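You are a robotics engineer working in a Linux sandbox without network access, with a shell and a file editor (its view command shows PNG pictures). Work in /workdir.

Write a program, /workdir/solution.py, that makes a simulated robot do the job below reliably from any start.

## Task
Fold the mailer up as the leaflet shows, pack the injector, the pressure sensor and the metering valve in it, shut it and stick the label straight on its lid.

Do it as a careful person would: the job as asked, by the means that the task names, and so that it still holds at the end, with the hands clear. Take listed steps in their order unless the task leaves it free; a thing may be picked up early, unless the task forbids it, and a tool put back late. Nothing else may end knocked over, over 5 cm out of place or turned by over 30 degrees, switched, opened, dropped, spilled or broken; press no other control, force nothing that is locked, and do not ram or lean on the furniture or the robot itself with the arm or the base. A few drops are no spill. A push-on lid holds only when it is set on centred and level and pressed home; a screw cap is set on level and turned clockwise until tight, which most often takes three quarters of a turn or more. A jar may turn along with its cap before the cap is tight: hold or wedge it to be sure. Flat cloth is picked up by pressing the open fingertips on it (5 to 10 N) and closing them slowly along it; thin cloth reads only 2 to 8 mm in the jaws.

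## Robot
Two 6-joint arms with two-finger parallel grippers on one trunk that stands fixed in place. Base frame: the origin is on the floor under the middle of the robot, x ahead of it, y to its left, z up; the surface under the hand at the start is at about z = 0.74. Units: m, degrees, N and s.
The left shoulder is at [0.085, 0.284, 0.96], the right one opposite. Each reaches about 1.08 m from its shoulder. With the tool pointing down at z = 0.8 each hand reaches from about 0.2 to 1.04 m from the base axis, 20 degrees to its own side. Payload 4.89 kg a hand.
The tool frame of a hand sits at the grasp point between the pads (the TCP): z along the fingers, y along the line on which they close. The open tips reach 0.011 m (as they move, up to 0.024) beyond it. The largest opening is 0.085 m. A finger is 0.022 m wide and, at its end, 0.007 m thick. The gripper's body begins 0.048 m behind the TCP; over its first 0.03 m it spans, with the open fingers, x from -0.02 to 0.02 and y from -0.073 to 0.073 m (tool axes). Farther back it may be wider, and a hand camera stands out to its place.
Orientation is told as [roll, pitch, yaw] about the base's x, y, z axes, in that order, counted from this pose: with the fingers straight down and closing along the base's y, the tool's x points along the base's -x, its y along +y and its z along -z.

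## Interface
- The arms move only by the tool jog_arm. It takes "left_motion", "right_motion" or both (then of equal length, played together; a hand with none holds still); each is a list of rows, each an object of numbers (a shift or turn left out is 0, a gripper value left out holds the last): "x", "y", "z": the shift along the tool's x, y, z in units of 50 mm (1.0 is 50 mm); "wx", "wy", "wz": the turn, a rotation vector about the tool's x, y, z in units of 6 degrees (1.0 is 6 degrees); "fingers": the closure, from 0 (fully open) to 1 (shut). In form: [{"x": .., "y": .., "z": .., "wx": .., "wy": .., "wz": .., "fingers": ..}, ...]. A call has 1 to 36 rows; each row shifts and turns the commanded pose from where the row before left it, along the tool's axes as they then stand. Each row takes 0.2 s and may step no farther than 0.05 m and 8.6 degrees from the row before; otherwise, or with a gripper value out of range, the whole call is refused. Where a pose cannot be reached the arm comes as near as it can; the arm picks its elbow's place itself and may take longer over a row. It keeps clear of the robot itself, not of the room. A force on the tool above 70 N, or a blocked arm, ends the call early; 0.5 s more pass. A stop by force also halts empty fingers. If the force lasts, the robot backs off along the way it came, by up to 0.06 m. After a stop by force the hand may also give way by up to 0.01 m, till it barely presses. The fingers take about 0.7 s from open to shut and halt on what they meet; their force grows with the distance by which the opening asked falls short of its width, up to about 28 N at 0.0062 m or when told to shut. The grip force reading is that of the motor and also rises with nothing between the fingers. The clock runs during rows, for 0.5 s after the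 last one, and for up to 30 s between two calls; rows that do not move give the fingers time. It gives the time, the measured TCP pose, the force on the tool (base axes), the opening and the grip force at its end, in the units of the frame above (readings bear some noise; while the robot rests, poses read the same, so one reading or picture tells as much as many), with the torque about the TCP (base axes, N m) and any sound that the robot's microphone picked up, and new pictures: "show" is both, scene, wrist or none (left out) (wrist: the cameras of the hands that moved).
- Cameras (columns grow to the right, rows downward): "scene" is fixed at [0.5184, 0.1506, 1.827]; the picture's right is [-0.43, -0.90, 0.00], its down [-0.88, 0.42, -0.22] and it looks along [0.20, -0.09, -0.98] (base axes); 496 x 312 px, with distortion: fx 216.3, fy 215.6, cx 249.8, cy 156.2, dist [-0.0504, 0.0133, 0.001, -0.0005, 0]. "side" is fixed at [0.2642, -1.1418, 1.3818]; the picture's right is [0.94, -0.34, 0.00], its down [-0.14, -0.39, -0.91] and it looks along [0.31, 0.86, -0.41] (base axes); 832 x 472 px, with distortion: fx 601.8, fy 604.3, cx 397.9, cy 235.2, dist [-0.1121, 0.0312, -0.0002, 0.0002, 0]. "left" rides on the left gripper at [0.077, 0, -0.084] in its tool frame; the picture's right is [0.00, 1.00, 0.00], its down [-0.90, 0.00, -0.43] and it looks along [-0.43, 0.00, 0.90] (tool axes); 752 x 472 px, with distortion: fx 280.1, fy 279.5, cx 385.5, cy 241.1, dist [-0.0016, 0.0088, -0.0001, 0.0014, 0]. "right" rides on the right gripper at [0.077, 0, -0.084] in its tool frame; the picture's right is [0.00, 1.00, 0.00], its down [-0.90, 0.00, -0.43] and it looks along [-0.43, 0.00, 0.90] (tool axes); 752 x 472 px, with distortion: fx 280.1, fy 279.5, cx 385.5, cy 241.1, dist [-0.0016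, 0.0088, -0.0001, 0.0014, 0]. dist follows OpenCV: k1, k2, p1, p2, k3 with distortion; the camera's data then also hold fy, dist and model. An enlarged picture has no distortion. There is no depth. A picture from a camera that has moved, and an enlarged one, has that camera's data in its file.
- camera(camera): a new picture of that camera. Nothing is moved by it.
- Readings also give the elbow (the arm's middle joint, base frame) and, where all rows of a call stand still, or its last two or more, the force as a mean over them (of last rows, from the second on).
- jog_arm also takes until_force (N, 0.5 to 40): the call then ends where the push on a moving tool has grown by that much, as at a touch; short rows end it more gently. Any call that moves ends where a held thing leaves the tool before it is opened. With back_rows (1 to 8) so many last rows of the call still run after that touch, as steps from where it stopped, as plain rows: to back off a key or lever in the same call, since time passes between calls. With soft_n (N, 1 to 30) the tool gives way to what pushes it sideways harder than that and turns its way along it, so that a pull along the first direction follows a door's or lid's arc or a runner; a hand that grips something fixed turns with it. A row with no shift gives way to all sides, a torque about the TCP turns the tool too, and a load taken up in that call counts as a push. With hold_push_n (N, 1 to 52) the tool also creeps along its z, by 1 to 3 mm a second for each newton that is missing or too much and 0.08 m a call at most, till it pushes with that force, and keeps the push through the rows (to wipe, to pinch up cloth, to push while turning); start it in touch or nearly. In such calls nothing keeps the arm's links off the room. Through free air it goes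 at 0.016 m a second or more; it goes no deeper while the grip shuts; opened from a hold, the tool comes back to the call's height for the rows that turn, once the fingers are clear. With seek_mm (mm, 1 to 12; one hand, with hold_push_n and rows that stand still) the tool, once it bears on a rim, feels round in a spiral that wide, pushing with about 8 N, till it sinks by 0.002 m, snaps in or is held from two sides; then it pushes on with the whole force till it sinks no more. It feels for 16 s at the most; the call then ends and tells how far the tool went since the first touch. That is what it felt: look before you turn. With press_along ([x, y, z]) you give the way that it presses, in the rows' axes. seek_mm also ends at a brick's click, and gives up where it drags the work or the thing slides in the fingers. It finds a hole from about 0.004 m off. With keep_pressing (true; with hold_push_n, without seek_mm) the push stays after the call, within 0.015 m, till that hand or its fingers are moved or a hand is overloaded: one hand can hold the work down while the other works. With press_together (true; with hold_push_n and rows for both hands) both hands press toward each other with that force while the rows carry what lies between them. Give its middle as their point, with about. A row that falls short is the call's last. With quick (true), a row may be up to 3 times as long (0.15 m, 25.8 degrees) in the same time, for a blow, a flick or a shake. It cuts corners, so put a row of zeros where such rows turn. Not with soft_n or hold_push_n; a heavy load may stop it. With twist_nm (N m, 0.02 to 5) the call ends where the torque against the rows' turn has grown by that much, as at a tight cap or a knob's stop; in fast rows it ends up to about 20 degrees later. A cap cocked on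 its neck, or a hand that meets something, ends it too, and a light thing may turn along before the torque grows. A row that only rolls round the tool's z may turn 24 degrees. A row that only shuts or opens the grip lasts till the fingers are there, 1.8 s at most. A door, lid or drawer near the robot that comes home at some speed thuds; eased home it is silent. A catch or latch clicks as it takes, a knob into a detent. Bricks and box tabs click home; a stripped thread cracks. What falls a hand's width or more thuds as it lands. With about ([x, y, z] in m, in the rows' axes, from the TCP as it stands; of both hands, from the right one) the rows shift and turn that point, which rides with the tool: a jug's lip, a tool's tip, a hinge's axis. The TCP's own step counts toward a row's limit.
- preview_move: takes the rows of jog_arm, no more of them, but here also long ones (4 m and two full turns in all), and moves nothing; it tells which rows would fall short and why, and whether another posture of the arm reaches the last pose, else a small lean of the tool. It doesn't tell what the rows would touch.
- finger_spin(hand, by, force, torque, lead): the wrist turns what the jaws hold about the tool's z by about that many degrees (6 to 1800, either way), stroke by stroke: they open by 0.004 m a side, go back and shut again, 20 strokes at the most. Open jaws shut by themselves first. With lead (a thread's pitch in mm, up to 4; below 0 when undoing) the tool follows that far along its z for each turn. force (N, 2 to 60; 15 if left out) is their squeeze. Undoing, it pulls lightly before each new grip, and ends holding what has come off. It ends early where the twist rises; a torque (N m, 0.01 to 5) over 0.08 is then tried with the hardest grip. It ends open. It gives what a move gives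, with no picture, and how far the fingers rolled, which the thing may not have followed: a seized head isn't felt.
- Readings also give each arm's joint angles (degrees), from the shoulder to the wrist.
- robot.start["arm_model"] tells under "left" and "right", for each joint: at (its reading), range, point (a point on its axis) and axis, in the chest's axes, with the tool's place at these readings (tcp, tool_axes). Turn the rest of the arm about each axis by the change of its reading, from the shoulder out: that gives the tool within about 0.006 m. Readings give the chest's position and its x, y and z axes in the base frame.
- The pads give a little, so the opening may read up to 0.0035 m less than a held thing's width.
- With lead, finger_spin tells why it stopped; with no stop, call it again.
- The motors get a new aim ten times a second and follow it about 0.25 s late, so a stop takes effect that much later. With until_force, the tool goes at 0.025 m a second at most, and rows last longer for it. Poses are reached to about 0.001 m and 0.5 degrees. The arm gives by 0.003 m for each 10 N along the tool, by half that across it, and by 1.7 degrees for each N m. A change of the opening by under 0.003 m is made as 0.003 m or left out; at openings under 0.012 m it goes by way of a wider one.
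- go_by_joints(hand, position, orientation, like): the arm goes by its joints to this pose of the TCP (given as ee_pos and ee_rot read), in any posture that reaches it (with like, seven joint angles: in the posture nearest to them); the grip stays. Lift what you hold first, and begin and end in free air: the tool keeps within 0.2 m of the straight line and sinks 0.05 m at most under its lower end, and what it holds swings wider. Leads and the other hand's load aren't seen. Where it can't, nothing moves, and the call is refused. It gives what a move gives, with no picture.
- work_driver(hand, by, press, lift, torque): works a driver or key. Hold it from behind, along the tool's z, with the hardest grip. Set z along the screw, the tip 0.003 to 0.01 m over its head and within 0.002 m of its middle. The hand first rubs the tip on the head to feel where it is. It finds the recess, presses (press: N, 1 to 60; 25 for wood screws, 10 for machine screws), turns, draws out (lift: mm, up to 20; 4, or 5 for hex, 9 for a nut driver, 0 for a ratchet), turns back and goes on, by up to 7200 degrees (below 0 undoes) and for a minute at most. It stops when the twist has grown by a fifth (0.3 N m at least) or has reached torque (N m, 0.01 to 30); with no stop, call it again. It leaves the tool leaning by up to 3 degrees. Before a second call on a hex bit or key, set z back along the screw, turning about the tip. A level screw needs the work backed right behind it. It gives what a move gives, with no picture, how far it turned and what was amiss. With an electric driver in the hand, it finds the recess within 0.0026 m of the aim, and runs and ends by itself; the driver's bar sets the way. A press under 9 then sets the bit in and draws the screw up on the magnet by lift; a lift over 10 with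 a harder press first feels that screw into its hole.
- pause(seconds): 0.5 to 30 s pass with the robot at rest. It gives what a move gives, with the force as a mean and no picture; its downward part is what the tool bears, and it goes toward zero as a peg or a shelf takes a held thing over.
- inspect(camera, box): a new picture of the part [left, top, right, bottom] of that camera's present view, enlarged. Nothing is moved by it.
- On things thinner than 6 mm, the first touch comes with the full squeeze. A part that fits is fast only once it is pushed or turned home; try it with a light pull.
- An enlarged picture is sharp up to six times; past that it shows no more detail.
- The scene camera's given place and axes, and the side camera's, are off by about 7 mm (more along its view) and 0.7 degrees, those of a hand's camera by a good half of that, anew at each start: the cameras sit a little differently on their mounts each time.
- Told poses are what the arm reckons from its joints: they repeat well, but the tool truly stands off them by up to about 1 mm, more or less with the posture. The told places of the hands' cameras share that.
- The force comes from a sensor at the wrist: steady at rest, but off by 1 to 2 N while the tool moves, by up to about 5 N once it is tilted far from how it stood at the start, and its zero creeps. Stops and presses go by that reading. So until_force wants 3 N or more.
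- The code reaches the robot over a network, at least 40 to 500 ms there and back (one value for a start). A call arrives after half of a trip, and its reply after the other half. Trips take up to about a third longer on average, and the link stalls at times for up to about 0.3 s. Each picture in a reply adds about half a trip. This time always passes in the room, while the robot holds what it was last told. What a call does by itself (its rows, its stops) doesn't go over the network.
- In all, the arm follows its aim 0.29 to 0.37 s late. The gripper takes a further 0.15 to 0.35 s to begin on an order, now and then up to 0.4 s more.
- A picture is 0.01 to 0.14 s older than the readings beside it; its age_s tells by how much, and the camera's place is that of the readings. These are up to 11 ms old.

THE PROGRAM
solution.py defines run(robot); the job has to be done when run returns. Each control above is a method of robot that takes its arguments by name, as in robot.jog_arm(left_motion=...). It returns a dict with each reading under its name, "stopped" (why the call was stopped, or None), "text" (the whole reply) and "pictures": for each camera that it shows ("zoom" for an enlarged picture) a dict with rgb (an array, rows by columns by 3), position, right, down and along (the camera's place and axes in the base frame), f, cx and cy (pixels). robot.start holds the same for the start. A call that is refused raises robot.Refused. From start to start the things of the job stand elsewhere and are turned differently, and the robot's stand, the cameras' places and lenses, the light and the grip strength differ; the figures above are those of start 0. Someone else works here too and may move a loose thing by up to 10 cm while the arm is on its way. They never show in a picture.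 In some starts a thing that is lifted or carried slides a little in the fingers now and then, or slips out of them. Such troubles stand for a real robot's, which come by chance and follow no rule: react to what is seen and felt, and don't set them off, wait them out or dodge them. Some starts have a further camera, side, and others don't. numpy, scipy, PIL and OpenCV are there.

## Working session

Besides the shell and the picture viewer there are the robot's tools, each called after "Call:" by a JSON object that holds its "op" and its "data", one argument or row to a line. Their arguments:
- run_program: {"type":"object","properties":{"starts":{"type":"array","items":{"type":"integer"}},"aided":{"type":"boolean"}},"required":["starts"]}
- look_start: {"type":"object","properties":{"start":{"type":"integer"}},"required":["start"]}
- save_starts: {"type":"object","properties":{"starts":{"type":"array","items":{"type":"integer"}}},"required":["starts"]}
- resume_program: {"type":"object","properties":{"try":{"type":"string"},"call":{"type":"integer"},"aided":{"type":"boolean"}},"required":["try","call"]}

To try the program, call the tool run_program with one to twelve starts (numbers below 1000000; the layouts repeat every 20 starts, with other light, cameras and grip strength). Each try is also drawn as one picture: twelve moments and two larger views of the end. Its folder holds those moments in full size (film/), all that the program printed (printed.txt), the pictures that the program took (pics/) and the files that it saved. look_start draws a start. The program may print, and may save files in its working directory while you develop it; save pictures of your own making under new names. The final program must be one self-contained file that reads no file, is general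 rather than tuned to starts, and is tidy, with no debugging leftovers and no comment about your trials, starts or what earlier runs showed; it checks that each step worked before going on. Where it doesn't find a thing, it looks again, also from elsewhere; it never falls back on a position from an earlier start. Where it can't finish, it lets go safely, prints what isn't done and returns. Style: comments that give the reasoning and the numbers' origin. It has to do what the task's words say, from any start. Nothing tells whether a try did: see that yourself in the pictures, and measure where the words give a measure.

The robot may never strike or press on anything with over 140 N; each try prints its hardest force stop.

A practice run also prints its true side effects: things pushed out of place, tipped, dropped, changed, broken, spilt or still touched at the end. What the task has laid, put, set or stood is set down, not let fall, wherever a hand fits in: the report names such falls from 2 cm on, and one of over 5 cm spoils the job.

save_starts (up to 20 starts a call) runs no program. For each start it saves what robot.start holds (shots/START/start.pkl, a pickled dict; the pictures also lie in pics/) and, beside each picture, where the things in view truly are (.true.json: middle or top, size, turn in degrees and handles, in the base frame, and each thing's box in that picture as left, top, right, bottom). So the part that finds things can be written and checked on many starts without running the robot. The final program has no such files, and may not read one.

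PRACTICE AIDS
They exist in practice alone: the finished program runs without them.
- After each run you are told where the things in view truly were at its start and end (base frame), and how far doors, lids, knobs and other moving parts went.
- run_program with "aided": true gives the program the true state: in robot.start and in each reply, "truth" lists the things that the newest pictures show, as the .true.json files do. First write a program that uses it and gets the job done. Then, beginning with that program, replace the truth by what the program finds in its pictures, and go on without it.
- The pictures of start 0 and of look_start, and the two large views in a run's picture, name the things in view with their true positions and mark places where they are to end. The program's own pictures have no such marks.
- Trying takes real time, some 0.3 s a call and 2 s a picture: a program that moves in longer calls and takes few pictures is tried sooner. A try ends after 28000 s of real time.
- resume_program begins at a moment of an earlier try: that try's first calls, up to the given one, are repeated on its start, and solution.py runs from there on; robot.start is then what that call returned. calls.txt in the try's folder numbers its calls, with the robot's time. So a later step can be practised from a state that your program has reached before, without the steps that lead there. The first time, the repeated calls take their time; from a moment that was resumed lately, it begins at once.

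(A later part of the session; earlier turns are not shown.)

```bash
cd /workdir && cat f/i_fold.py f/z_run.py
```

```text
# ---------------------------------------------------------------- holding the mailer down
# Folding a crease takes 3 to 25 N and the mailer weighs next to nothing, so one hand always holds it.

def astride(job, s, u, v=18, lean=10, force=40):
    """Two open fingertips on the floor, far enough apart to keep the mailer from turning."""
    at = lambda z: job.box.at((u, v, z), tool(-90, lean), OPEN, on=UP)
    job.rig.go(s, at(110 if lean < 45 else 25), at(8))
    job.rig.go(s, at(-4), step=4)
    job.rig.press(s, force)


def flat_side(s, lean, spin):
    """The side of the shut fingers toward an end wall, the wrist tipped forward off the lid."""
    return rot('x', 14) @ sided(s, 0, lean, spin)


def pin(job, s):
    """The shut fingers on the floor at one end, once the walls leave no room for open ones."""
    b = job.box
    at = lambda z: b.at((s * 63, 4, z), flat_side(s, 8, 90), on=UP)
    job.rig.go(s, b.at((s * 95, -30, 130), tool(-90, 20)), at(100), at(10))
    job.rig.go(s, at(-4), step=4)
    job.rig.press(s, 40)


def brace(job, s):
    """A fingertip on the upper edge of each ear at one end. Closing them pulls both long walls upright."""
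    b, rig = job.box, job.rig

    def at(wall, down):
        lean = np.clip((wall - 69) * 0.45, 0, 10)
        # The spot on the ear lies 42.8 up its wall and 31 in from it.
        v, z = HALF_WIDTH + 42.8 * cosd(wall) - 31 * sind(wall), CARD / 2 + 42.8 * sind(wall) + 31 * cosd(wall)
        return b.at((s * WALL_LENGTH, 0.37 * lean, z - down), tool(-90, lean, 90 * s), 2 * (v - PAD_THICKNESS))

    rig.go(s, at(56, -70), at(56, -6))
    rig.go(s, at(56, 13), step=4)
    closing = [at(wall, 13) for wall in (62, 68, 74)] + [at(80, 12), at(85, 11.5), at(89, 11), (), (), (), ()]
    for _ in range(3):    # closing on from where it was stopped would pull the walls past upright
        if not rig.go(s, *closing, carrying=True):
            break
    job.mailer.update({'front wall': 90, 'back wall': 90})


def steady(job, s):
    """The shut fingers on the outer edge of an end roll, clear of the lid's wing."""
    b, axes = job.box, sided(s, 0, 20, 90)
    job.rig.go(s, b.at((s * 150, -10, 170), axes), b.at((s * 115, 0, 85), axes), b.at((s * 109, 0, 62), axes))
    job.rig.go(s, b.at((s * 109, 0, 50), axes), step=4)
    job.rig.press(s, 25)


def release(job):
    for s in job.holding:
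        job.rig.lift_off(s, 125)
    job.holding.clear()


def let_go(job):
    if job.holding:
        release(job)
        job.look()


def take_hold(job, s, way, *where):
    """Holds the mailer in one of these ways, and looks whether it still lay where the hand came down."""
    for _ in range(4):
        if job.holding.get(s) == (way, *where):
            return
        let_go(job)
        before = job.box
        way(job, s, *where)
        job.holding[s] = (way, *where)
        job.look()
        if np.linalg.norm(before.local(job.box.origin)) > 14:
            let_go(job)
    raise GiveUp('the mailer could not be held')


def slide(job, s, overhang):
    """The holding hand eases its push to half and drags the mailer till the middle of its base is
    that far behind the table's edge."""
    by, start = job.edge + overhang - job.mailer['x'], job.rig.aim[s][0] + 5 * UP
    job.rig.go(s, (start,), (), (start + V(by, 0, 0),), step=6)
    job.mailer['x'] += by
    let_go(job)


# ---------------------------------------------------------------- the long walls and their ears
# A crease springs back to 0.55 of how far it was bent, less 5 degrees. So the walls are bent as far
# as their flat ears allow and the ears right over, and they rest at about 60 and 90 degrees.

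def long_wall(side, angle, height, u):
    """A point on the outside of the back (+1) or front (-1) wall, and that face's normal."""
    up, normal = V(0, side * cosd(angle), sind(angle)), V(0, side * sind(angle), -cosd(angle))
    return V(u, side * HALF_WIDTH, CARD / 2) + height * up + CARD / 2 * normal, normal


def edge_at(job, u):
    """The v at which the table's edge passes under the mailer."""
    b = job.box
    return (job.edge - b.world((u, 0, 0))[0]) / b.axes[0, 1]


def raise_back_wall(job):
    """Pressing on the overhang tips the blank about the table's edge, so that a left finger gets
    under the tuck flap. It lifts lid and wall as one, then pushes the wall itself over."""
    b, rig, edge = job.box, job.rig, edge_at(job, -20)
    scooping, pushing = tool(180, 52), tool(160, 50, 4)

    def tipping(angle, off=0):
        normal = V(0, -sind(angle), cosd(angle))
        p = V(-20, edge, 0) + (edge + 78) * V(0, -cosd(angle), -sind(angle)) + (CARD + off) * normal
        return b.at(p, tool(-90, 40), on=normal)

    def scoop(u, z):
        return b.at((u, 211, z), scooping, OPEN, on=UP, finger=-UP)

    def lift(angle, height=163, axes=scooping):
        p, normal = long_wall(1, angle, height, -72)
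        return b.at(p + normal * 16 * cosd(angle), axes, OPEN, on=normal, finger=-UP)

    def push(angle, height=42, u=-70):
        p, normal = long_wall(1, angle, height, u)
        return b.at(p, pushing, on=normal)

    rig.move({1: [tipping(0, 110), tipping(0, 10)], -1: [scoop(-115, 110), scoop(-115, 3)]})
    rig.go(1, *map(tipping, range(0, 13, 3)))
    rig.go(-1, scoop(-72, 3))
    rig.go(1, *map(tipping, range(9, -1, -3)), tipping(0, 20))
    astride(job, 1, -20, edge + 21, 58, 38)    # far enough behind the edge that the crease gives before the base tips
    rig.go(-1, *map(lift, range(15, 76, 15)), lift(90, 163, pushing), lift(92, 95, pushing), (None, None, 0))
    rig.go(-1, *map(push, (94, 105, 120, 130, 140, 146)))
    rig.go(-1, *map(push, (130, 110, 90, 72, 66)), push(66, 55, -175), b.at((-175, -10, 130), sided(-1, 0, 35)))
    rig.lift_off(1, 60)


def raise_front_wall(job):
    """The right fingers come up from under the overhang. They lean no more than they must, as the
    wrist would otherwise come down on the robot's own plate."""
    take_hold(job, -1, astride, -100)
    b, rig = job.box, job.rig

    def push(angle, lean=38, height=42):
        p, normal = long_wall(-1, angle, height, 10)
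        return b.at(p, tool(-90, lean), on=normal)

    rig.go(1, *[b.at(p, tool(-90, 38)) for p in ((50, -145, 70), (10, -122, 0), (10, -104, -17))],
           push(0, 38, 46), *map(push, range(20, 101, 20)), push(120, 35), push(135, 30), push(146, 30, 44))
    rig.go(1, *[push(angle, 30) for angle in (125, 100, 75)], b.at((10, -95, 70), tool(-90, 30)), b.at((120, -110, 150), tool()))


def fold_ears(job, s):
    """The shut fingers sweep each ear round its crease. The wall gives way inward as they do."""
    take_hold(job, -s, astride, -s * 100)
    b, rig = job.box, job.rig

    def at(side, wall, fold, toward, lean, off=0):
        hinge, normal = long_wall(side, wall, 14, s * WALL_LENGTH)
        out, face = V(s, 0, 0) * cosd(fold) - normal * sind(fold), V(s, 0, 0) * sind(fold) + normal * cosd(fold)
        return b.at(hinge - CARD / 2 * normal + 32 * out + (CARD / 2 + off) * face, sided(s, toward, lean), on=face)

    rig.go(s, *[b.at(p, sided(s, -70, 28)) for p in ((s * 135, -105, 90), (s * 134, -80, 15))],
           *[at(-1, *step) for step in ((78, 10, -70, 28), (78, 40, -45, 30), (76, 70, -20, 30), (74, 100, 0, 28),
                                        (71, 130, 10, 18), (67, 155, 20, 8), (62, 175, 0, 0))])
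    rig.go(s, at(-1, 76, 150, 0, 0, 8), b.at((s * 70, -15, 75), tool()))
    rig.go(s, *[b.at(p, sided(s, 10, 48)) for p in ((s * 170, 0, 75), (s * 170, 88, 40), (s * 132, 84, 16))],
           *[at(1, *step) for step in ((76, 10, 10, 48), (76, 40, 5, 46), (74, 70, -10, 40), (72, 100, -30, 30),
                                       (69, 130, -50, 20), (65, 155, -70, 15), (60, 175, -70, 15))])
    rig.go(s, at(1, 74, 150, -70, 15, 8), b.at((s * 70, 10, 85), sided(s, -70, 15)))


# ---------------------------------------------------------------- the end walls

def end_flap(s, outer, bend, reach, v):
    """A point on the outside of an inner end wall and that face's normal, with the outer wall raised
    by outer and the two creases above it bent by bend together."""
    toward = lambda angle: V(s * cosd(angle), 0, sind(angle))
    normal = -toward(outer + bend + 90)
    return (V(s * HALF_LENGTH, v, CARD / 2) + OUTER_WALL * toward(outer) + WALL_TOP * toward(outer + bend / 2)
            + reach * toward(outer + bend) + CARD / 2 * normal), normal


def raise_end_wall(job, s):
    """From under its overhanging corner. It then rests at about 50 degrees, with room behind it."""
    # The right hand is still astride the right ears when the left wall is raised.
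    spot = 100 if s < 0 else -35
    take_hold(job, -s, astride, spot)
    if not -26 < edge_at(job, s * 192) < -7:
        slide(job, -s, job.mailer['x'] - job.edge + edge_at(job, s * 192) + OVERHANG)
        take_hold(job, -s, astride, spot)
    b, rig, u, v = job.box, job.rig, s * 197, edge_at(job, s * 192) - 15

    def at(outer, bend, reach, v, toward, lean, off=0):
        p, normal = end_flap(s, outer, bend, reach, v)
        return b.at(p + off * normal, sided(s, toward, lean, -toward), on=normal)

    under = ((u + s * 45, v - 12, 110), (u + s * 45, v - 12, -5), (u + s * 28, v - 8, -19), (u, v, -19), (u, v, 0), (u - s * 4, v, 20))
    rig.go(s, *[b.at(p, sided(s, -16, 53, 16)) for p in under],
           at(35, 0, 32, -26, -16, 54), at(50, 0, 32, -24, -14, 54), at(65, 0, 34, -20, -10, 50),
           at(80, 0, 36, -12, -5, 42), at(97, 10, 38, 0, 0, 32), at(104, 25, 38, 0, 0, 25))
    rig.go(s, at(90, 10, 38, 0, 0, 35), at(70, 0, 38, 0, 0, 48), at(50, 0, 42, 0, 0, 55, 5), b.at((s * 190, -30, 150), sided(s, 0, 30)))


def roll_over(job, s):
    """Pushes the outer wall up and the inner wall over the ears and down between the long walls."""
    b = job.box

    def at(outer, bend, reach, lean):
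        p, normal = end_flap(s, outer, bend, reach, 2)
        return b.at(p, flat_side(s, lean, -90 * s), on=normal)

    beside = lambda u, v, z, lean: b.at((s * u, v, z), flat_side(s, lean, -90 * s))
    # The braced ears may have pushed the left wall down to 10 degrees.
    under = [beside(222, -2, 36, 42)] if s > 0 else [beside(236, 0, 40, 36), beside(236, 2, 10, 36), at(14, 0, 46, 36), at(22, 0, 42, 38)]
    job.rig.go(s, beside(228, -20, 140, 30), *under,
               at(32, 4, 36, 42), at(45, 6, 34, 44), at(60, 3, 34, 44), at(75, 6, 38, 42), at(90, 12, 42, 36), at(92, 45, 44, 28))
    job.rig.go(s, at(91, 70, 43, 18), at(91, 90, 41, 8))
    job.rig.go(s, at(91, 110, 38, 2), at(90, 135, 34, 0))


def latch(job, s, braced):
    """The inner wall's tab scrapes along the floor to its slot. A finger that drags downward meanwhile
    jams it, so each push starts a little above where the fingertip is. Once the foot is home the
    wall is dragged down into the slot, and its top is pressed till it clicks."""
    b, rig = job.box, job.rig
    at = lambda u, z, lean=-7: b.at((s * (u - PAD_HALF_WIDTH), 6, z), flat_side(s, lean, -90 * s))
    here = lambda: b.local(rig.tip(s))[::2] * (s, 1) + (PAD_HALF_WIDTH, 0)
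    aim = 84
    rig.go(s, at(69, 24, -3), at(69, 13), at(aim, 14), step=5)
    for _ in range(8):
        was, z = here()
        aim += 6.5 if aim < 95 else 2.5
        rig.go(s, at(aim, min(z + 1.5, 17)), step=4)
        push = -s * rig.force(s) @ b.axes[:, 0]
        if here()[0] > 92.5 and (push > 22 or push > 11 and here()[0] < was + 1):
            break
    if braced:
        rig.press(-s, 14, rows=8)    # a hard brace pinches the wall between the long ones
    u, z = here()
    rig.go(s, at(u + 3.5, z), at(u + 3.5, z - 12), (), step=2)
    u, z = here()
    rig.go(s, at(u - 3, z - 2), at(u - 8, z - 1), step=2)    # back first: friction would lift it out again
    rig.go(s, at(u - 14, z + 6, 0), at(u - 14, 70, 0))
    top = lambda z: b.at((s * 98, 0.12 * max(0, 56 - z), z), flat_side(s, 0, -90 * s), on=UP)
    rig.go(s, top(68), top(56), top(38), step=8)
    rig.go(s, top(56), top(75), b.at((s * 130, -25, 130), flat_side(s, 10, -90 * s)))


def roll_in(job, s):
    """The inner wall only passes between upright long walls. For the first roll the other hand
    braces them; that roll then holds them for the second."""
    rolled = job.angle(f'{HAND[s]} outer wall') > 80
    braced = s > 0 and not rolled
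    for _ in range(3):
        if job.mailer['x'] < job.edge + 52:    # all of the floor has to be borne by the table
            take_hold(job, -1, astride, -35)
            slide(job, -1, 68)
    take_hold(job, -s, brace if braced else pin)
    if not rolled:
        roll_over(job, s)
    if braced:
        job.rig.press(-s, 34)
    latch(job, s, braced)
    if braced:
        release(job)


# ---------------------------------------------------------------- the job

def fold(act, *outcomes, side=(), view=Job.lookout):
    """A step that repeats an action till the first of its outcomes is seen."""
    return lambda job: job.insist(lambda: act(job, *side), lambda: job.look(*outcomes, view=view))


def ears(s):
    stand = lambda front, back: {f'{HAND[s]} front ear': front, f'{HAND[s]} back ear': back, 'front wall': 56, 'back wall': 57}
    return fold(fold_ears, stand(89, 89), stand(89, 0), stand(0, 89), side=[s])


def end_roll(s):
    """A roll may stay in by friction alone; that its tab is in the slot is told by the click."""
    def stand(outer, top, inner):
        walls = 89 if s < 0 or outer == 90 else 62
        return {f'{HAND[s]} outer wall': outer, f'{HAND[s]} wall top': top, f'{HAND[s]} inner wall': inner,
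                'front wall': walls, 'back wall': walls}

    def step(job):
        clicks = job.rig.clicks
        for _ in range(3):
            fold(roll_in, stand(90, 94, 85), stand(45, 45, 60), stand(50, 0, 0), stand(20, 0, 0), side=[s])(job)
            if job.rig.clicks > clicks:
                return
        print(f'The {HAND[s]} end wall stays in, but its tab was not heard to click.')
    return step


def packing(name):
    def step(job):
        release(job)
        job.insist(lambda: pack_part(job, name), lambda: in_box(job, name), 5)
    return step


AJAR = [(75, 100), (80, 70), (55, 70), (30, 70), (0, 70)]    # lid and tuck flap: caught on the way in, or outside

# In the leaflet's order. The angles are those at which the creases come to rest.
STEPS = [
    ('find everything', survey),
    ("bring the blank to the table's edge", bring_to_edge),
    ('raise the back wall', fold(raise_back_wall, {'back wall': 66}, {'back wall': 20})),
    ('raise the front wall', fold(raise_front_wall, {'front wall': 66}, {'front wall': 20})),
    *[(f'fold in the {HAND[s]} ears', ears(s)) for s in (1, -1)],
    *[(f'raise the {HAND[s]} end wall', fold(raise_end_wall, {f'{HAND[s]} outer wall': 50}, side=[s])) for s in (-1, 1)],
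    *[(f'roll in the {HAND[s]} end wall', end_roll(s)) for s in (1, -1)],
    *[(f'fold in the {HAND[s]} wing', fold(fold_wing, {f'{HAND[s]} lid wing': 92}, side=[s])) for s in (-1, 1)],
    ('fold in the tuck flap', fold(fold_tuck_flap, {'tuck flap': 70, 'lid': -30}, {'tuck flap': 25, 'lid': -12})),
    *[(f'pack the {name}', packing(name)) for name in SEATS],
    ('shut the lid', fold(shut_lid, {'lid': 92, 'tuck flap': 88}, *[{'lid': lid, 'tuck flap': tuck} for lid, tuck in AJAR],
                          view=past_the_hinge)),
    ('stick on the label', stick_label)]


def run(robot):
    job = Job(robot)
    for i, (what, step) in enumerate(STEPS):
        if DEV.skip(job, i, what): continue  #dev
        try:
            step(job)
        except (GiveUp, Bump, robot.Refused) as why:
            job.back_off()
            print(f'Could not {what}: {why}. Not done: ' + '; '.join(what for what, _ in STEPS[i:]))
            return
    print('Done.')
```

```bash
cd /workdir && cat f/c_card.py f/d_eye.py
```

```text
# ---------------------------------------------------------------- the mailer's shape
# Measured on pictures of the flat blank.

CARD = 2.9                                          # thickness
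HALF_LENGTH, HALF_WIDTH = 103.6, 49.2               # of the base, crease to crease
WALL_LENGTH, WALL_HEIGHT = 100.2, 52.6              # long walls: half their length, and height
OUTER_WALL, WALL_TOP, INNER_WALL = 53.1, 6.6, 51.0  # the three strips of an end roll
LID_LENGTH, LID_WIDTH = 91.5, 94.2                  # half its length, and crease to crease


def lay_out_panels():
    """name: (parent, a point of its crease, the axis it folds up about, its outline when flat)."""
    def whole(half):
        return half + [(-u, v) for u, v in reversed(half)]

    top = HALF_WIDTH + WALL_HEIGHT
    brim = top + LID_WIDTH
    panels = {
        'base': (None, (0, 0), (0, 0), whole([(HALF_LENGTH, -HALF_WIDTH), (HALF_LENGTH, HALF_WIDTH)])),
        'front wall': ('base', (0, -HALF_WIDTH), (-1, 0), whole([(WALL_LENGTH, -top), (WALL_LENGTH, -HALF_WIDTH)])),
        'back wall': ('base', (0, HALF_WIDTH), (1, 0), whole([(WALL_LENGTH, HALF_WIDTH), (WALL_LENGTH, top)])),
        'lid': ('back wall', (0, top), (1, 0), whole([(LID_LENGTH, top), (LID_LENGTH, brim)])),
        'tuck flap': ('lid', (0, brim), (1, 0), whole([(87, brim), (87, 223), (81, 237), (66, 243)]))}
    ear = [(WALL_LENGTH, 52.3), (141, 52.3), (144.5, 56), (144.5, 83.5), (119, 99.5), (WALL_LENGTH, 100.5)]
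    wing = [(LID_LENGTH, 102.5), (103, 105), (112, 111), (122, 122), (135.5, 143), (135.5, 174.5), (LID_LENGTH, 191)]
    u1, u2, u3 = HALF_LENGTH + np.cumsum([OUTER_WALL, WALL_TOP, INNER_WALL])
    for s, side in HAND.items():
        for name, parent, outline in (
                ('front ear', 'front wall', [(u, -v) for u, v in ear]),
                ('back ear', 'back wall', ear),
                ('lid wing', 'lid', wing),
                ('outer wall', 'base', [(HALF_LENGTH, -50.7), (u1, -50.7), (u1, 50.7), (HALF_LENGTH, 50.7)]),
                ('wall top', f'{side} outer wall', [(u1, -46.7), (u2, -46.7), (u2, 46.7), (u1, 46.7)]),
                ('inner wall', f'{side} wall top', [(u2, -46.5), (u3, -43.5), (u3, 43.5), (u2, 46.5)])):
            outline = [(s * u, v) for u, v in outline]
            panels[f'{side} {name}'] = (parent, outline[0], (0, -s), outline)
    return panels


PANELS = lay_out_panels()
SLABS = {name: V(*[(u, v, z) for z in (0, CARD) for u, v in panel[3]]) for name, panel in PANELS.items()}
SLAB_CORNERS = np.split(np.arange(sum(map(len, SLABS.values()))), np.cumsum([len(a) for a in SLABS.values()])[:-1])


def frame_of(state):
    return Frame(state['x'], state['y'], state['yaw'])


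def corners(state):
    """The corners of all panels. A state holds x, y, yaw and the angle of each folded crease."""
    placed = {None: (rot('z', state['yaw']), V(state['x'], state['y'], 0))}
    points = []
    for name, (parent, crease, axis, _) in PANELS.items():
        axes, shift = placed[parent]
        if state.get(name):
            fold, hinge = turned(V(*axis, 0) * state[name]), V(*crease, CARD / 2)
            axes, shift = axes @ fold, shift + axes @ (hinge - fold @ hinge)
        placed[name] = axes, shift
        points.append(SLABS[name] @ axes.T + shift)
    return np.vstack(points)


# ---------------------------------------------------------------- pictures

class Picture:
    """A hand camera's picture. mount holds how that camera sits off its told place: a shift and
    a turn in its own axes, the same for all its pictures."""

    def __init__(self, data, mount, gap=OPEN):
        self.rgb, self.mount = np.asarray(data['rgb'])[..., :3].astype(np.float32), mount
        self.told_eye = (V(*data['position']) - TABLE_TOP) * 1000
        self.told_axes = Rotation.from_matrix(np.column_stack([data['right'], data['down'], data['along']])).as_matrix()
        self.focal, self.middle = V(data['f'], data.get('fy', data['f'])), V(data['cx'], data['cy'])
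        self.dist = data['dist']
        self.size = V(self.rgb.shape[1], self.rgb.shape[0])
        # Ratios of colours change little with shading. The room is mostly grey, which gives their zero.
        smooth = cv2.GaussianBlur(self.rgb, (0, 0), 0.7)
        log = np.log(smooth + 10)
        self.light = self.rgb.mean(2)
        warm, green = log[..., 0] - log[..., 2], log[..., 1] - (log[..., 0] + log[..., 2]) / 2
        self.clear = self.clear_of_gripper(gap)
        lit = self.clear & (self.light > np.percentile(self.light[self.clear], 30))
        grey = lit & (warm < np.percentile(warm[lit], 10) + 0.25)
        self.warm, self.green = warm - np.median(warm[grey]), green - np.median(green[grey])
        self.light = self.light / np.median(self.light[grey])
        # Card lies 0.42 above grey in log(red / blue), table and floor less than 0.15, and both
        # pale toward the top of the camera's range. brown is 1 halfway between them.
        self.brown = self.warm / np.interp(smooth[..., 0], (70, 120, 170, 220, 255), (0.27, 0.24, 0.2, 0.15, 0.1))
        self.card = (self.brown > 1) & (self.warm < 0.8)
        # Black is most often the other gripper and white is glare; either may be card as well as not.
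        vote = np.where(self.card, 1.0, np.where(self.clear & (self.light > 0.4) & (smooth[..., 0] < 250), -1.0, 0.0))
        self.vote = cv2.resize(vote, tuple((self.size // 2).astype(int)), interpolation=cv2.INTER_AREA)

    def clear_of_gripper(self, gap):
        """The pixels that the camera's own gripper doesn't cover, with some room round it."""
        camera = np.column_stack([V(0, 1, 0), V(-cosd(CAMERA_TILT), 0, -sind(CAMERA_TILT)), V(-sind(CAMERA_TILT), 0, cosd(CAMERA_TILT))])
        inner, tip, canvas = gap / 2 - 3, tip_reach(gap) + 3, np.ones(self.light.shape, np.uint8)
        pad = [(inner, tip), (inner + 14, tip), (inner + 32, tip - 50), (inner, tip - 50)]
        links = [(inner, tip - 42), (inner + 32, tip - 42), (70, -75), (0, -75)]
        for half_width, section in ((14, pad), (20, links), (38, [(0, -62), (45, -62), (45, -75), (0, -75)])):
            for side in (1, -1):
                p = (V(*[(x, side * y, z) for x in (half_width, -half_width) for y, z in section]) - CAMERA_ON_TOOL) @ camera
                fill_convex(canvas, p[:, :2] / p[:, 2:] * self.focal + self.middle, 0)
        return canvas > 0

    def colour(self, name):
        """How much each pixel is of a colour, from 0 to 1. The ramps run from what the table and
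        the card reach at most to what the things themselves have."""
        def ramp(image, none, full):
            return np.clip((image - none) / (full - none), 0, 1)

        grey = ramp(abs(self.warm), 0.45, 0.25)
        return self.clear * {
            'gold': lambda: ramp(self.warm, 0.55, 0.85) * ramp(self.green, 0.05, 0.2),
            'blue': lambda: ramp(self.warm, -0.4, -0.8),
            'green': lambda: ramp(cv2.dilate(self.green - 0.7 * abs(self.warm), np.ones((5, 5))), 0.06, 0.2),
            'black': lambda: ramp(self.light, 0.68, 0.3) * grey,
            'slate': lambda: ramp(self.light, 0.8, 0.45) * grey,
            'pale': lambda: ramp(cv2.morphologyEx(self.light, cv2.MORPH_CLOSE, np.ones((9, 9))), 0.5, 0.95) * ramp(self.warm, 0.36, 0.1),
        }[name]().astype(np.float32)

    def eye(self):
        return self.told_eye + self.told_axes @ self.mount[:3]

    def axes(self):
        return self.told_axes @ turned(self.mount[3:])

    def project(self, points):
        p = (np.asarray(points, float) - self.eye()) @ self.axes()
        x, y = np.clip(np.moveaxis(p[..., :2] / np.maximum(p[..., 2:], 1), -1, 0), -6, 6)
        k1, k2, p1, p2, k3 = self.dist
        r2 = np.minimum(x * x + y * y, 3)    # the lens model holds only within the picture
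        k = 1 + r2 * (k1 + r2 * (k2 + r2 * k3))
        bent = x * k + 2 * p1 * x * y + p2 * (r2 + 2 * x * x), y * k + p1 * (r2 + 2 * y * y) + 2 * p2 * x * y
        return np.stack(bent, -1) * self.focal + self.middle

    def from_above(self, image, frame, half_u, half_v, step, fill=0.0):
        """An image laid on the level plane of a frame: columns run along u, rows along v."""
        u, v = np.meshgrid(np.arange(-half_u, half_u + step / 2, step), np.arange(-half_v, half_v + step / 2, step))
        return sample(image, self.project(frame.world(np.dstack([u, v, 0 * u]))), fill)


def sample(image, pixels, fill=0.0):
    return cv2.remap(np.asarray(image, np.float32), pixels.astype(np.float32), None, cv2.INTER_LINEAR,
                     borderMode=cv2.BORDER_CONSTANT, borderValue=fill)


def fill_convex(canvas, pixels, value=1):
    cv2.fillConvexPoly(canvas, cv2.convexHull(np.round(np.asarray(pixels) * 16).astype(np.int32)), value, shift=4)


# ---------------------------------------------------------------- seeing the mailer

def shadow(picture, points, shrink=1):
    """The pixels that the mailer would cover."""
    canvas = np.zeros((picture.size[::-1] // shrink).astype(int), np.uint8)
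    pixels = (picture.project(points) + 0.5) / shrink - 0.5
    for slab in SLAB_CORNERS:
        fill_convex(canvas, pixels[slab])
    return canvas


def agreement(pictures, state):
    """The card that a state explains, less what it covers that isn't card, in cm^2 a picture."""
    points, total = corners(state), 0.0
    for picture in pictures:
        pixel = 2 * np.linalg.norm(picture.eye() - frame_of(state).origin) / picture.focal[0] / 10
        total += float((picture.vote * shadow(picture, points, 2)).sum()) * pixel ** 2
    return total / len(pictures)


def climb(pictures, state, steps, rounds):
    """Improves the agreement by steps in one value at a time, halved from round to round."""
    best = agreement(pictures, state)
    for scale in 0.5 ** np.arange(rounds):
        gained = True
        while gained:
            gained = False
            for key, step in steps.items():
                for sign in (1, -1):
                    other = {**state, key: state.get(key, 0) + sign * step * scale}
                    score = agreement(pictures, other)
                    if score > best + 0.1:
                        state, best, gained = other, score, True
                        break
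    return state, best


def outline_matches(picture, points, reach):
    """Points on the outline that the mailer would have, each with the nearest place within reach
    pixels across it where the card does end. A point is given by its weights of the corners."""
    pixels, covered = picture.project(points), shadow(picture, points)
    weights, normals = [], []
    for slab in SLAB_CORNERS:
        ring = slab[cv2.convexHull(pixels[slab].astype(np.float32), returnPoints=False).ravel()]
        for a, b in zip(ring, np.roll(ring, -1)):
            edge = pixels[b] - pixels[a]
            count = min(int(np.linalg.norm(edge) / 5), 60)
            for t in (np.arange(count) + 0.5) / max(count, 1):
                weights.append(np.bincount([a, b], [1 - t, t], len(points)))
                normals.append(unit(V(edge[1], -edge[0])))
    weights, normals = np.reshape(weights, (-1, len(points))), np.reshape(normals, (-1, 2))
    if not len(weights):
        return weights, normals, normals
    spots = picture.project(weights @ points)
    offsets = np.arange(-reach - 2, reach + 2.01, 0.5)
    lines = spots[:, None] + offsets[:, None] * normals[:, None]
    bare = sample(covered, lines)[:, (offsets > 1.4) & (offsets < 4.1)].max(1) < 0.6
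    warm, brown, light = (sample(image, lines) for image in (np.clip(picture.warm, 0.0, 0.5), picture.brown, picture.light))
    drop = warm[:, 2:-6] - warm[:, 6:-2]
    drop[(brown[:, :-8] < 1.1) | (brown[:, 8:] > 1) | (light[:, 8:] < 0.25)] = 0
    peak = np.argmax(drop * (1 - 0.4 * abs(offsets[4:-4]) / reach), 1)
    close = drop ** 2 * (abs(np.arange(drop.shape[1]) - peak[:, None]) <= 3)
    found = close @ offsets[4:-4] / (close.sum(1) + 1e-9)
    keep = bare & (drop.max(1) > 0.08) & (sample(picture.clear, lines).min(1) > 0.5)
    return weights[keep], normals[keep], (spots + found[:, None] * normals)[keep]


def refine(pictures, state, spread, mounts=()):
    """Fits the state's outline to the pictures' edges. spread: the values that may change, with
    how far each is expected to. mounts: camera mounts to be fitted as well; the task puts them
    about 4 mm and 0.4 degrees off. Returns the state and how many points fit within 1.5 pixels."""
    keys = list(spread)
    scale = np.concatenate([list(spread.values())] + [[4, 4, 4, 0.4, 0.4, 0.4]] * len(mounts))
    first = np.concatenate([[state.get(key, 0) for key in keys]] + list(mounts))

    def take(change):
        values = first + change * scale
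        for i, mount in enumerate(mounts):
            mount[:] = values[len(keys) + 6 * i:][:6]
        return {**state, **dict(zip(keys, values.tolist()))}

    def misses(change):
        points = corners(take(change))
        return np.concatenate([((picture.project(weights @ points) - seen) * normals).sum(1)
                               for picture, (weights, normals, seen) in zip(pictures, matches)])

    change = np.zeros(len(first))
    for reach in (12, 9, 6, 4, 3, 3):
        matches = [outline_matches(picture, corners(take(change)), reach) for picture in pictures]
        slopes = np.column_stack([(misses(change + d) - misses(change)) / 0.02 for d in 0.02 * np.eye(len(change))])
        for _ in range(3):
            miss = misses(change)
            trust = 1 / (1 + (4 * miss / reach) ** 2)
            change = change - np.linalg.solve(slopes.T * trust @ slopes + 4 * np.eye(len(change)),
                                              slopes.T * trust @ miss + 4 * change)
    fitting = int((abs(misses(change)) < 1.5).sum())
    return take(change), fitting


def card_middle(pictures):
    """The middle of the largest stretch of card on the table, or None."""
    table, half, step = Frame(750, 0, 0), (450, 700), 5    # all that the arms can reach
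    card = np.max([p.from_above(p.card, table, *half, step) for p in pictures], 0) > 0.5
    card = cv2.morphologyEx(card.astype(np.uint8), cv2.MORPH_OPEN, np.ones((7, 7), np.uint8))
    count, _, stats, middles = cv2.connectedComponentsWithStats(card)
    if count < 2:
        return None
    return table.world(V(*(middles[1 + np.argmax(stats[1:, cv2.CC_STAT_AREA])] * step - half), 0))


def search_mailer(pictures, state):
    """Looks for the mailer, folded as in state, anywhere and turned any way."""
    middle, tries = card_middle(pictures), []
    if middle is None:
        return state, 0.0
    for yaw in range(0, 360, 30):
        guess = {**state, 'x': 0, 'y': 0, 'yaw': yaw}
        guess['x'], guess['y'] = (middle - corners(guess).mean(0))[:2]
        tries.append(climb(pictures, guess, {'x': 24, 'y': 24, 'yaw': 10}, 2))
    return climb(pictures, max(tries, key=lambda t: t[1])[0], {'x': 8, 'y': 8, 'yaw': 3}, 3)


# ---------------------------------------------------------------- seeing the other things

class Pattern:
    """How a thing looks from above: rectangles (colour, u0, u1, v0, v1) at one height. The search
    starts from places that have the first one's colour."""

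    def __init__(self, height, *patches):
        self.height, self.patches, self.probes = height, patches, {}
        for colour in dict.fromkeys(patch[0] for patch in patches):
            boxes = [patch[1:] for patch in patches if patch[0] == colour]
            inside = np.vstack([self.rim(box, -d) for box in boxes for d in (1.5, 4, 12)])
            around = np.vstack([self.rim(box, d) for box in boxes for d in (1.5, 4)])
            for u0, u1, v0, v1 in boxes:
                around = around[~np.all((around > (u0 - 1, v0 - 1)) & (around < (u1 + 1, v1 + 1)), 1)]
            self.probes[colour] = inside, around

    @staticmethod
    def rim(box, out):
        u0, u1, v0, v1 = V(*box) + V(-out, out, -out, out)
        if u0 > u1 or v0 > v1:
            return np.zeros((0, 2))
        ring = V((u0, v0), (u1, v0), (u1, v1), (u0, v1), (u0, v0))
        return np.vstack([np.linspace(a, b, int(np.linalg.norm(b - a) / 4) + 2)[:-1] for a, b in zip(ring, ring[1:])])

    def scores(self, picture, maps, poses, height):
        """For poses (x, y, yaw): each colour's mean inside its rectangles, less that around them."""
        turn = np.exp(1j * np.radians(poses[:, 2:]))

        def mean(colour, probes):
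            p = poses[:, :1] + 1j * poses[:, 1:2] + turn * (probes @ (1, 1j))
            return sample(maps[colour], picture.project(np.dstack([p.real, p.imag, 0 * p.real + height]))).mean(1)

        return np.mean([mean(c, inside) - mean(c, around) for c, (inside, around) in self.probes.items()], 0)

    def find(self, picture, near=None, height=None):
        """Matches as (score, frame), the best first: all over the table, or round the frame near."""
        height = self.height if height is None else height
        maps, (key, u0, u1, v0, v1) = {c: picture.colour(c) for c in self.probes}, self.patches[0]
        if near is not None:
            starts = [V([*near.origin[:2], near.yaw])]
        else:
            table, half, step = Frame(750, 0, 0, height), (450, 700), 3
            size = int(min(u1 - u0, v1 - v0) / step) | 1
            blobs = cv2.GaussianBlur(picture.from_above(maps[key], table, *half, step), (0, 0), size / 3)
            peaks = np.argwhere((blobs == cv2.dilate(blobs, np.ones((2 * size + 1,) * 2))) & (blobs > 0.25))
            yaws = np.arange(0, 360, 6.0)
            to_key = np.exp(1j * np.radians(yaws)) * complex(u0 + u1, v0 + v1) / 2
            seeds = [table.world(V(*(peak[::-1] * step - half), 0)) for peak in sorted(peaks, key=lambda p: -blobs[tuple(p)])[:12]]
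            starts = [np.column_stack([x - to_key.real, y - to_key.imag, yaws]) for x, y, _ in seeds]
        grid, matches = np.mgrid[-2:3, -2:3, -2:3].reshape(3, -1).T, []
        for poses in starts:
            for size in (min(u1 - u0, v1 - v0) / 5, 4, 2, 1, 0.5):
                best = poses[np.argmax(self.scores(picture, maps, poses, height))]
                poses = best + grid * V(size, size, min(size, 6))
            scores = self.scores(picture, maps, poses, height)
            x, y, yaw = poses[np.argmax(scores)]
            matches.append((float(scores.max()), Frame(x, y, wrap(yaw), height)))
        return sorted(matches, key=lambda match: -match[0])


# A part's u runs along its axis toward its plug, from the middle of its length.
INJECTOR_BODY = [('black', 45, 75, -9.5, 9.5), ('black', -57, 26, -9.5, 9.5), ('black', -75, -57, -3.5, 3.5)]
PATTERNS = {
    'injector': [Pattern(11, ('gold', 10, 25, 15, 27), *INJECTOR_BODY), Pattern(11, ('gold', 10, 25, -27, -15), *INJECTOR_BODY)],
    'pressure sensor': [Pattern(12, ('gold', -16, 0, -12, 12), ('gold', -30, -16, -6, 6), ('black', 0, 32, -11, 11))],
    'metering valve': [Pattern(11, ('blue', 17, 37, -10, 10), ('green', -29, -18, -9, 9))]}
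LABEL_HEIGHT = 75.7                          # as it sticks out of the feeder
LABEL = Pattern(LABEL_HEIGHT, ('pale', -45, 45, -30, 30))
FEEDER = Pattern(LABEL_HEIGHT, ('slate', -60, 60, 30, 111), ('pale', -45, 45, -30, 30))


def table_bounds(left, right):
    """About where the table's near edge and its left end are, from two pictures taken side by side:
    laid on the table's plane, they agree only where they show that plane."""
    table, half, step = Frame(750, 0, 0), (450, 700), 2.5
    xs, ys = (np.arange(-h, h + 1, step) + c for h, c in zip(half, table.origin))

    def grain(picture):
        image = picture.from_above(np.log(picture.light + 0.05), table, *half, step)
        return cv2.GaussianBlur(image, (0, 0), 1.2) - cv2.GaussianBlur(image, (0, 0), 4)

    a, b = grain(left), grain(right)
    ab, aa, bb = (cv2.GaussianBlur(image, (0, 0), 3) for image in (a * b, a * a, b * b))
    agree = np.median((ab / np.sqrt(aa * bb + 1e-10))[abs(ys) < 300], 0) > 0.5
    edge = xs[np.argmax(np.convolve(agree, np.ones(40), 'valid') >= 36) + 4]
    # What stands beside the table may be as high as it, but isn't as grey.
    strip = (xs > edge + 60) & (xs < edge + 300)
    green, light = (np.median(left.from_above(image, table, *half, step)[:, strip], 1) for image in (left.green, left.light))
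    other = (ys > 200) & ((abs(green) > 0.12) | (light < 0.4))
    return float(edge), float(ys[np.argmax(other)] if other.any() else ys[-1])


def leaflet_foot(pictures, edge):
    """A frame at the middle of the leaflet's foot, with v away from the robot. The foot is 415 mm of
    white behind its own shadow, in the same place in all pictures as it lies on the table."""
    best, step = (0, None), 3
    for yaw in range(-116, -63, 2):
        frame = Frame(edge + 450, 0, yaw)
        light = np.min([p.from_above(p.colour('pale') * p.light, frame, 540, 180, step) for p in pictures], 0)
        shade = np.max([p.from_above(np.where(p.clear, p.light, 2), frame, 540, 180, step, 2) for p in pictures], 0)
        rise = cv2.blur(np.clip(light[4:] - shade[:-4], -0.1, 0.25), (415 // step, 1))
        row, column = np.unravel_index(np.argmax(rise), rise.shape)
        if rise[row, column] > best[0]:
            best = rise[row, column], Frame(*frame.world((column * step - 540, (row + 2) * step - 180, 0))[:2], yaw)
    return best[1]
```

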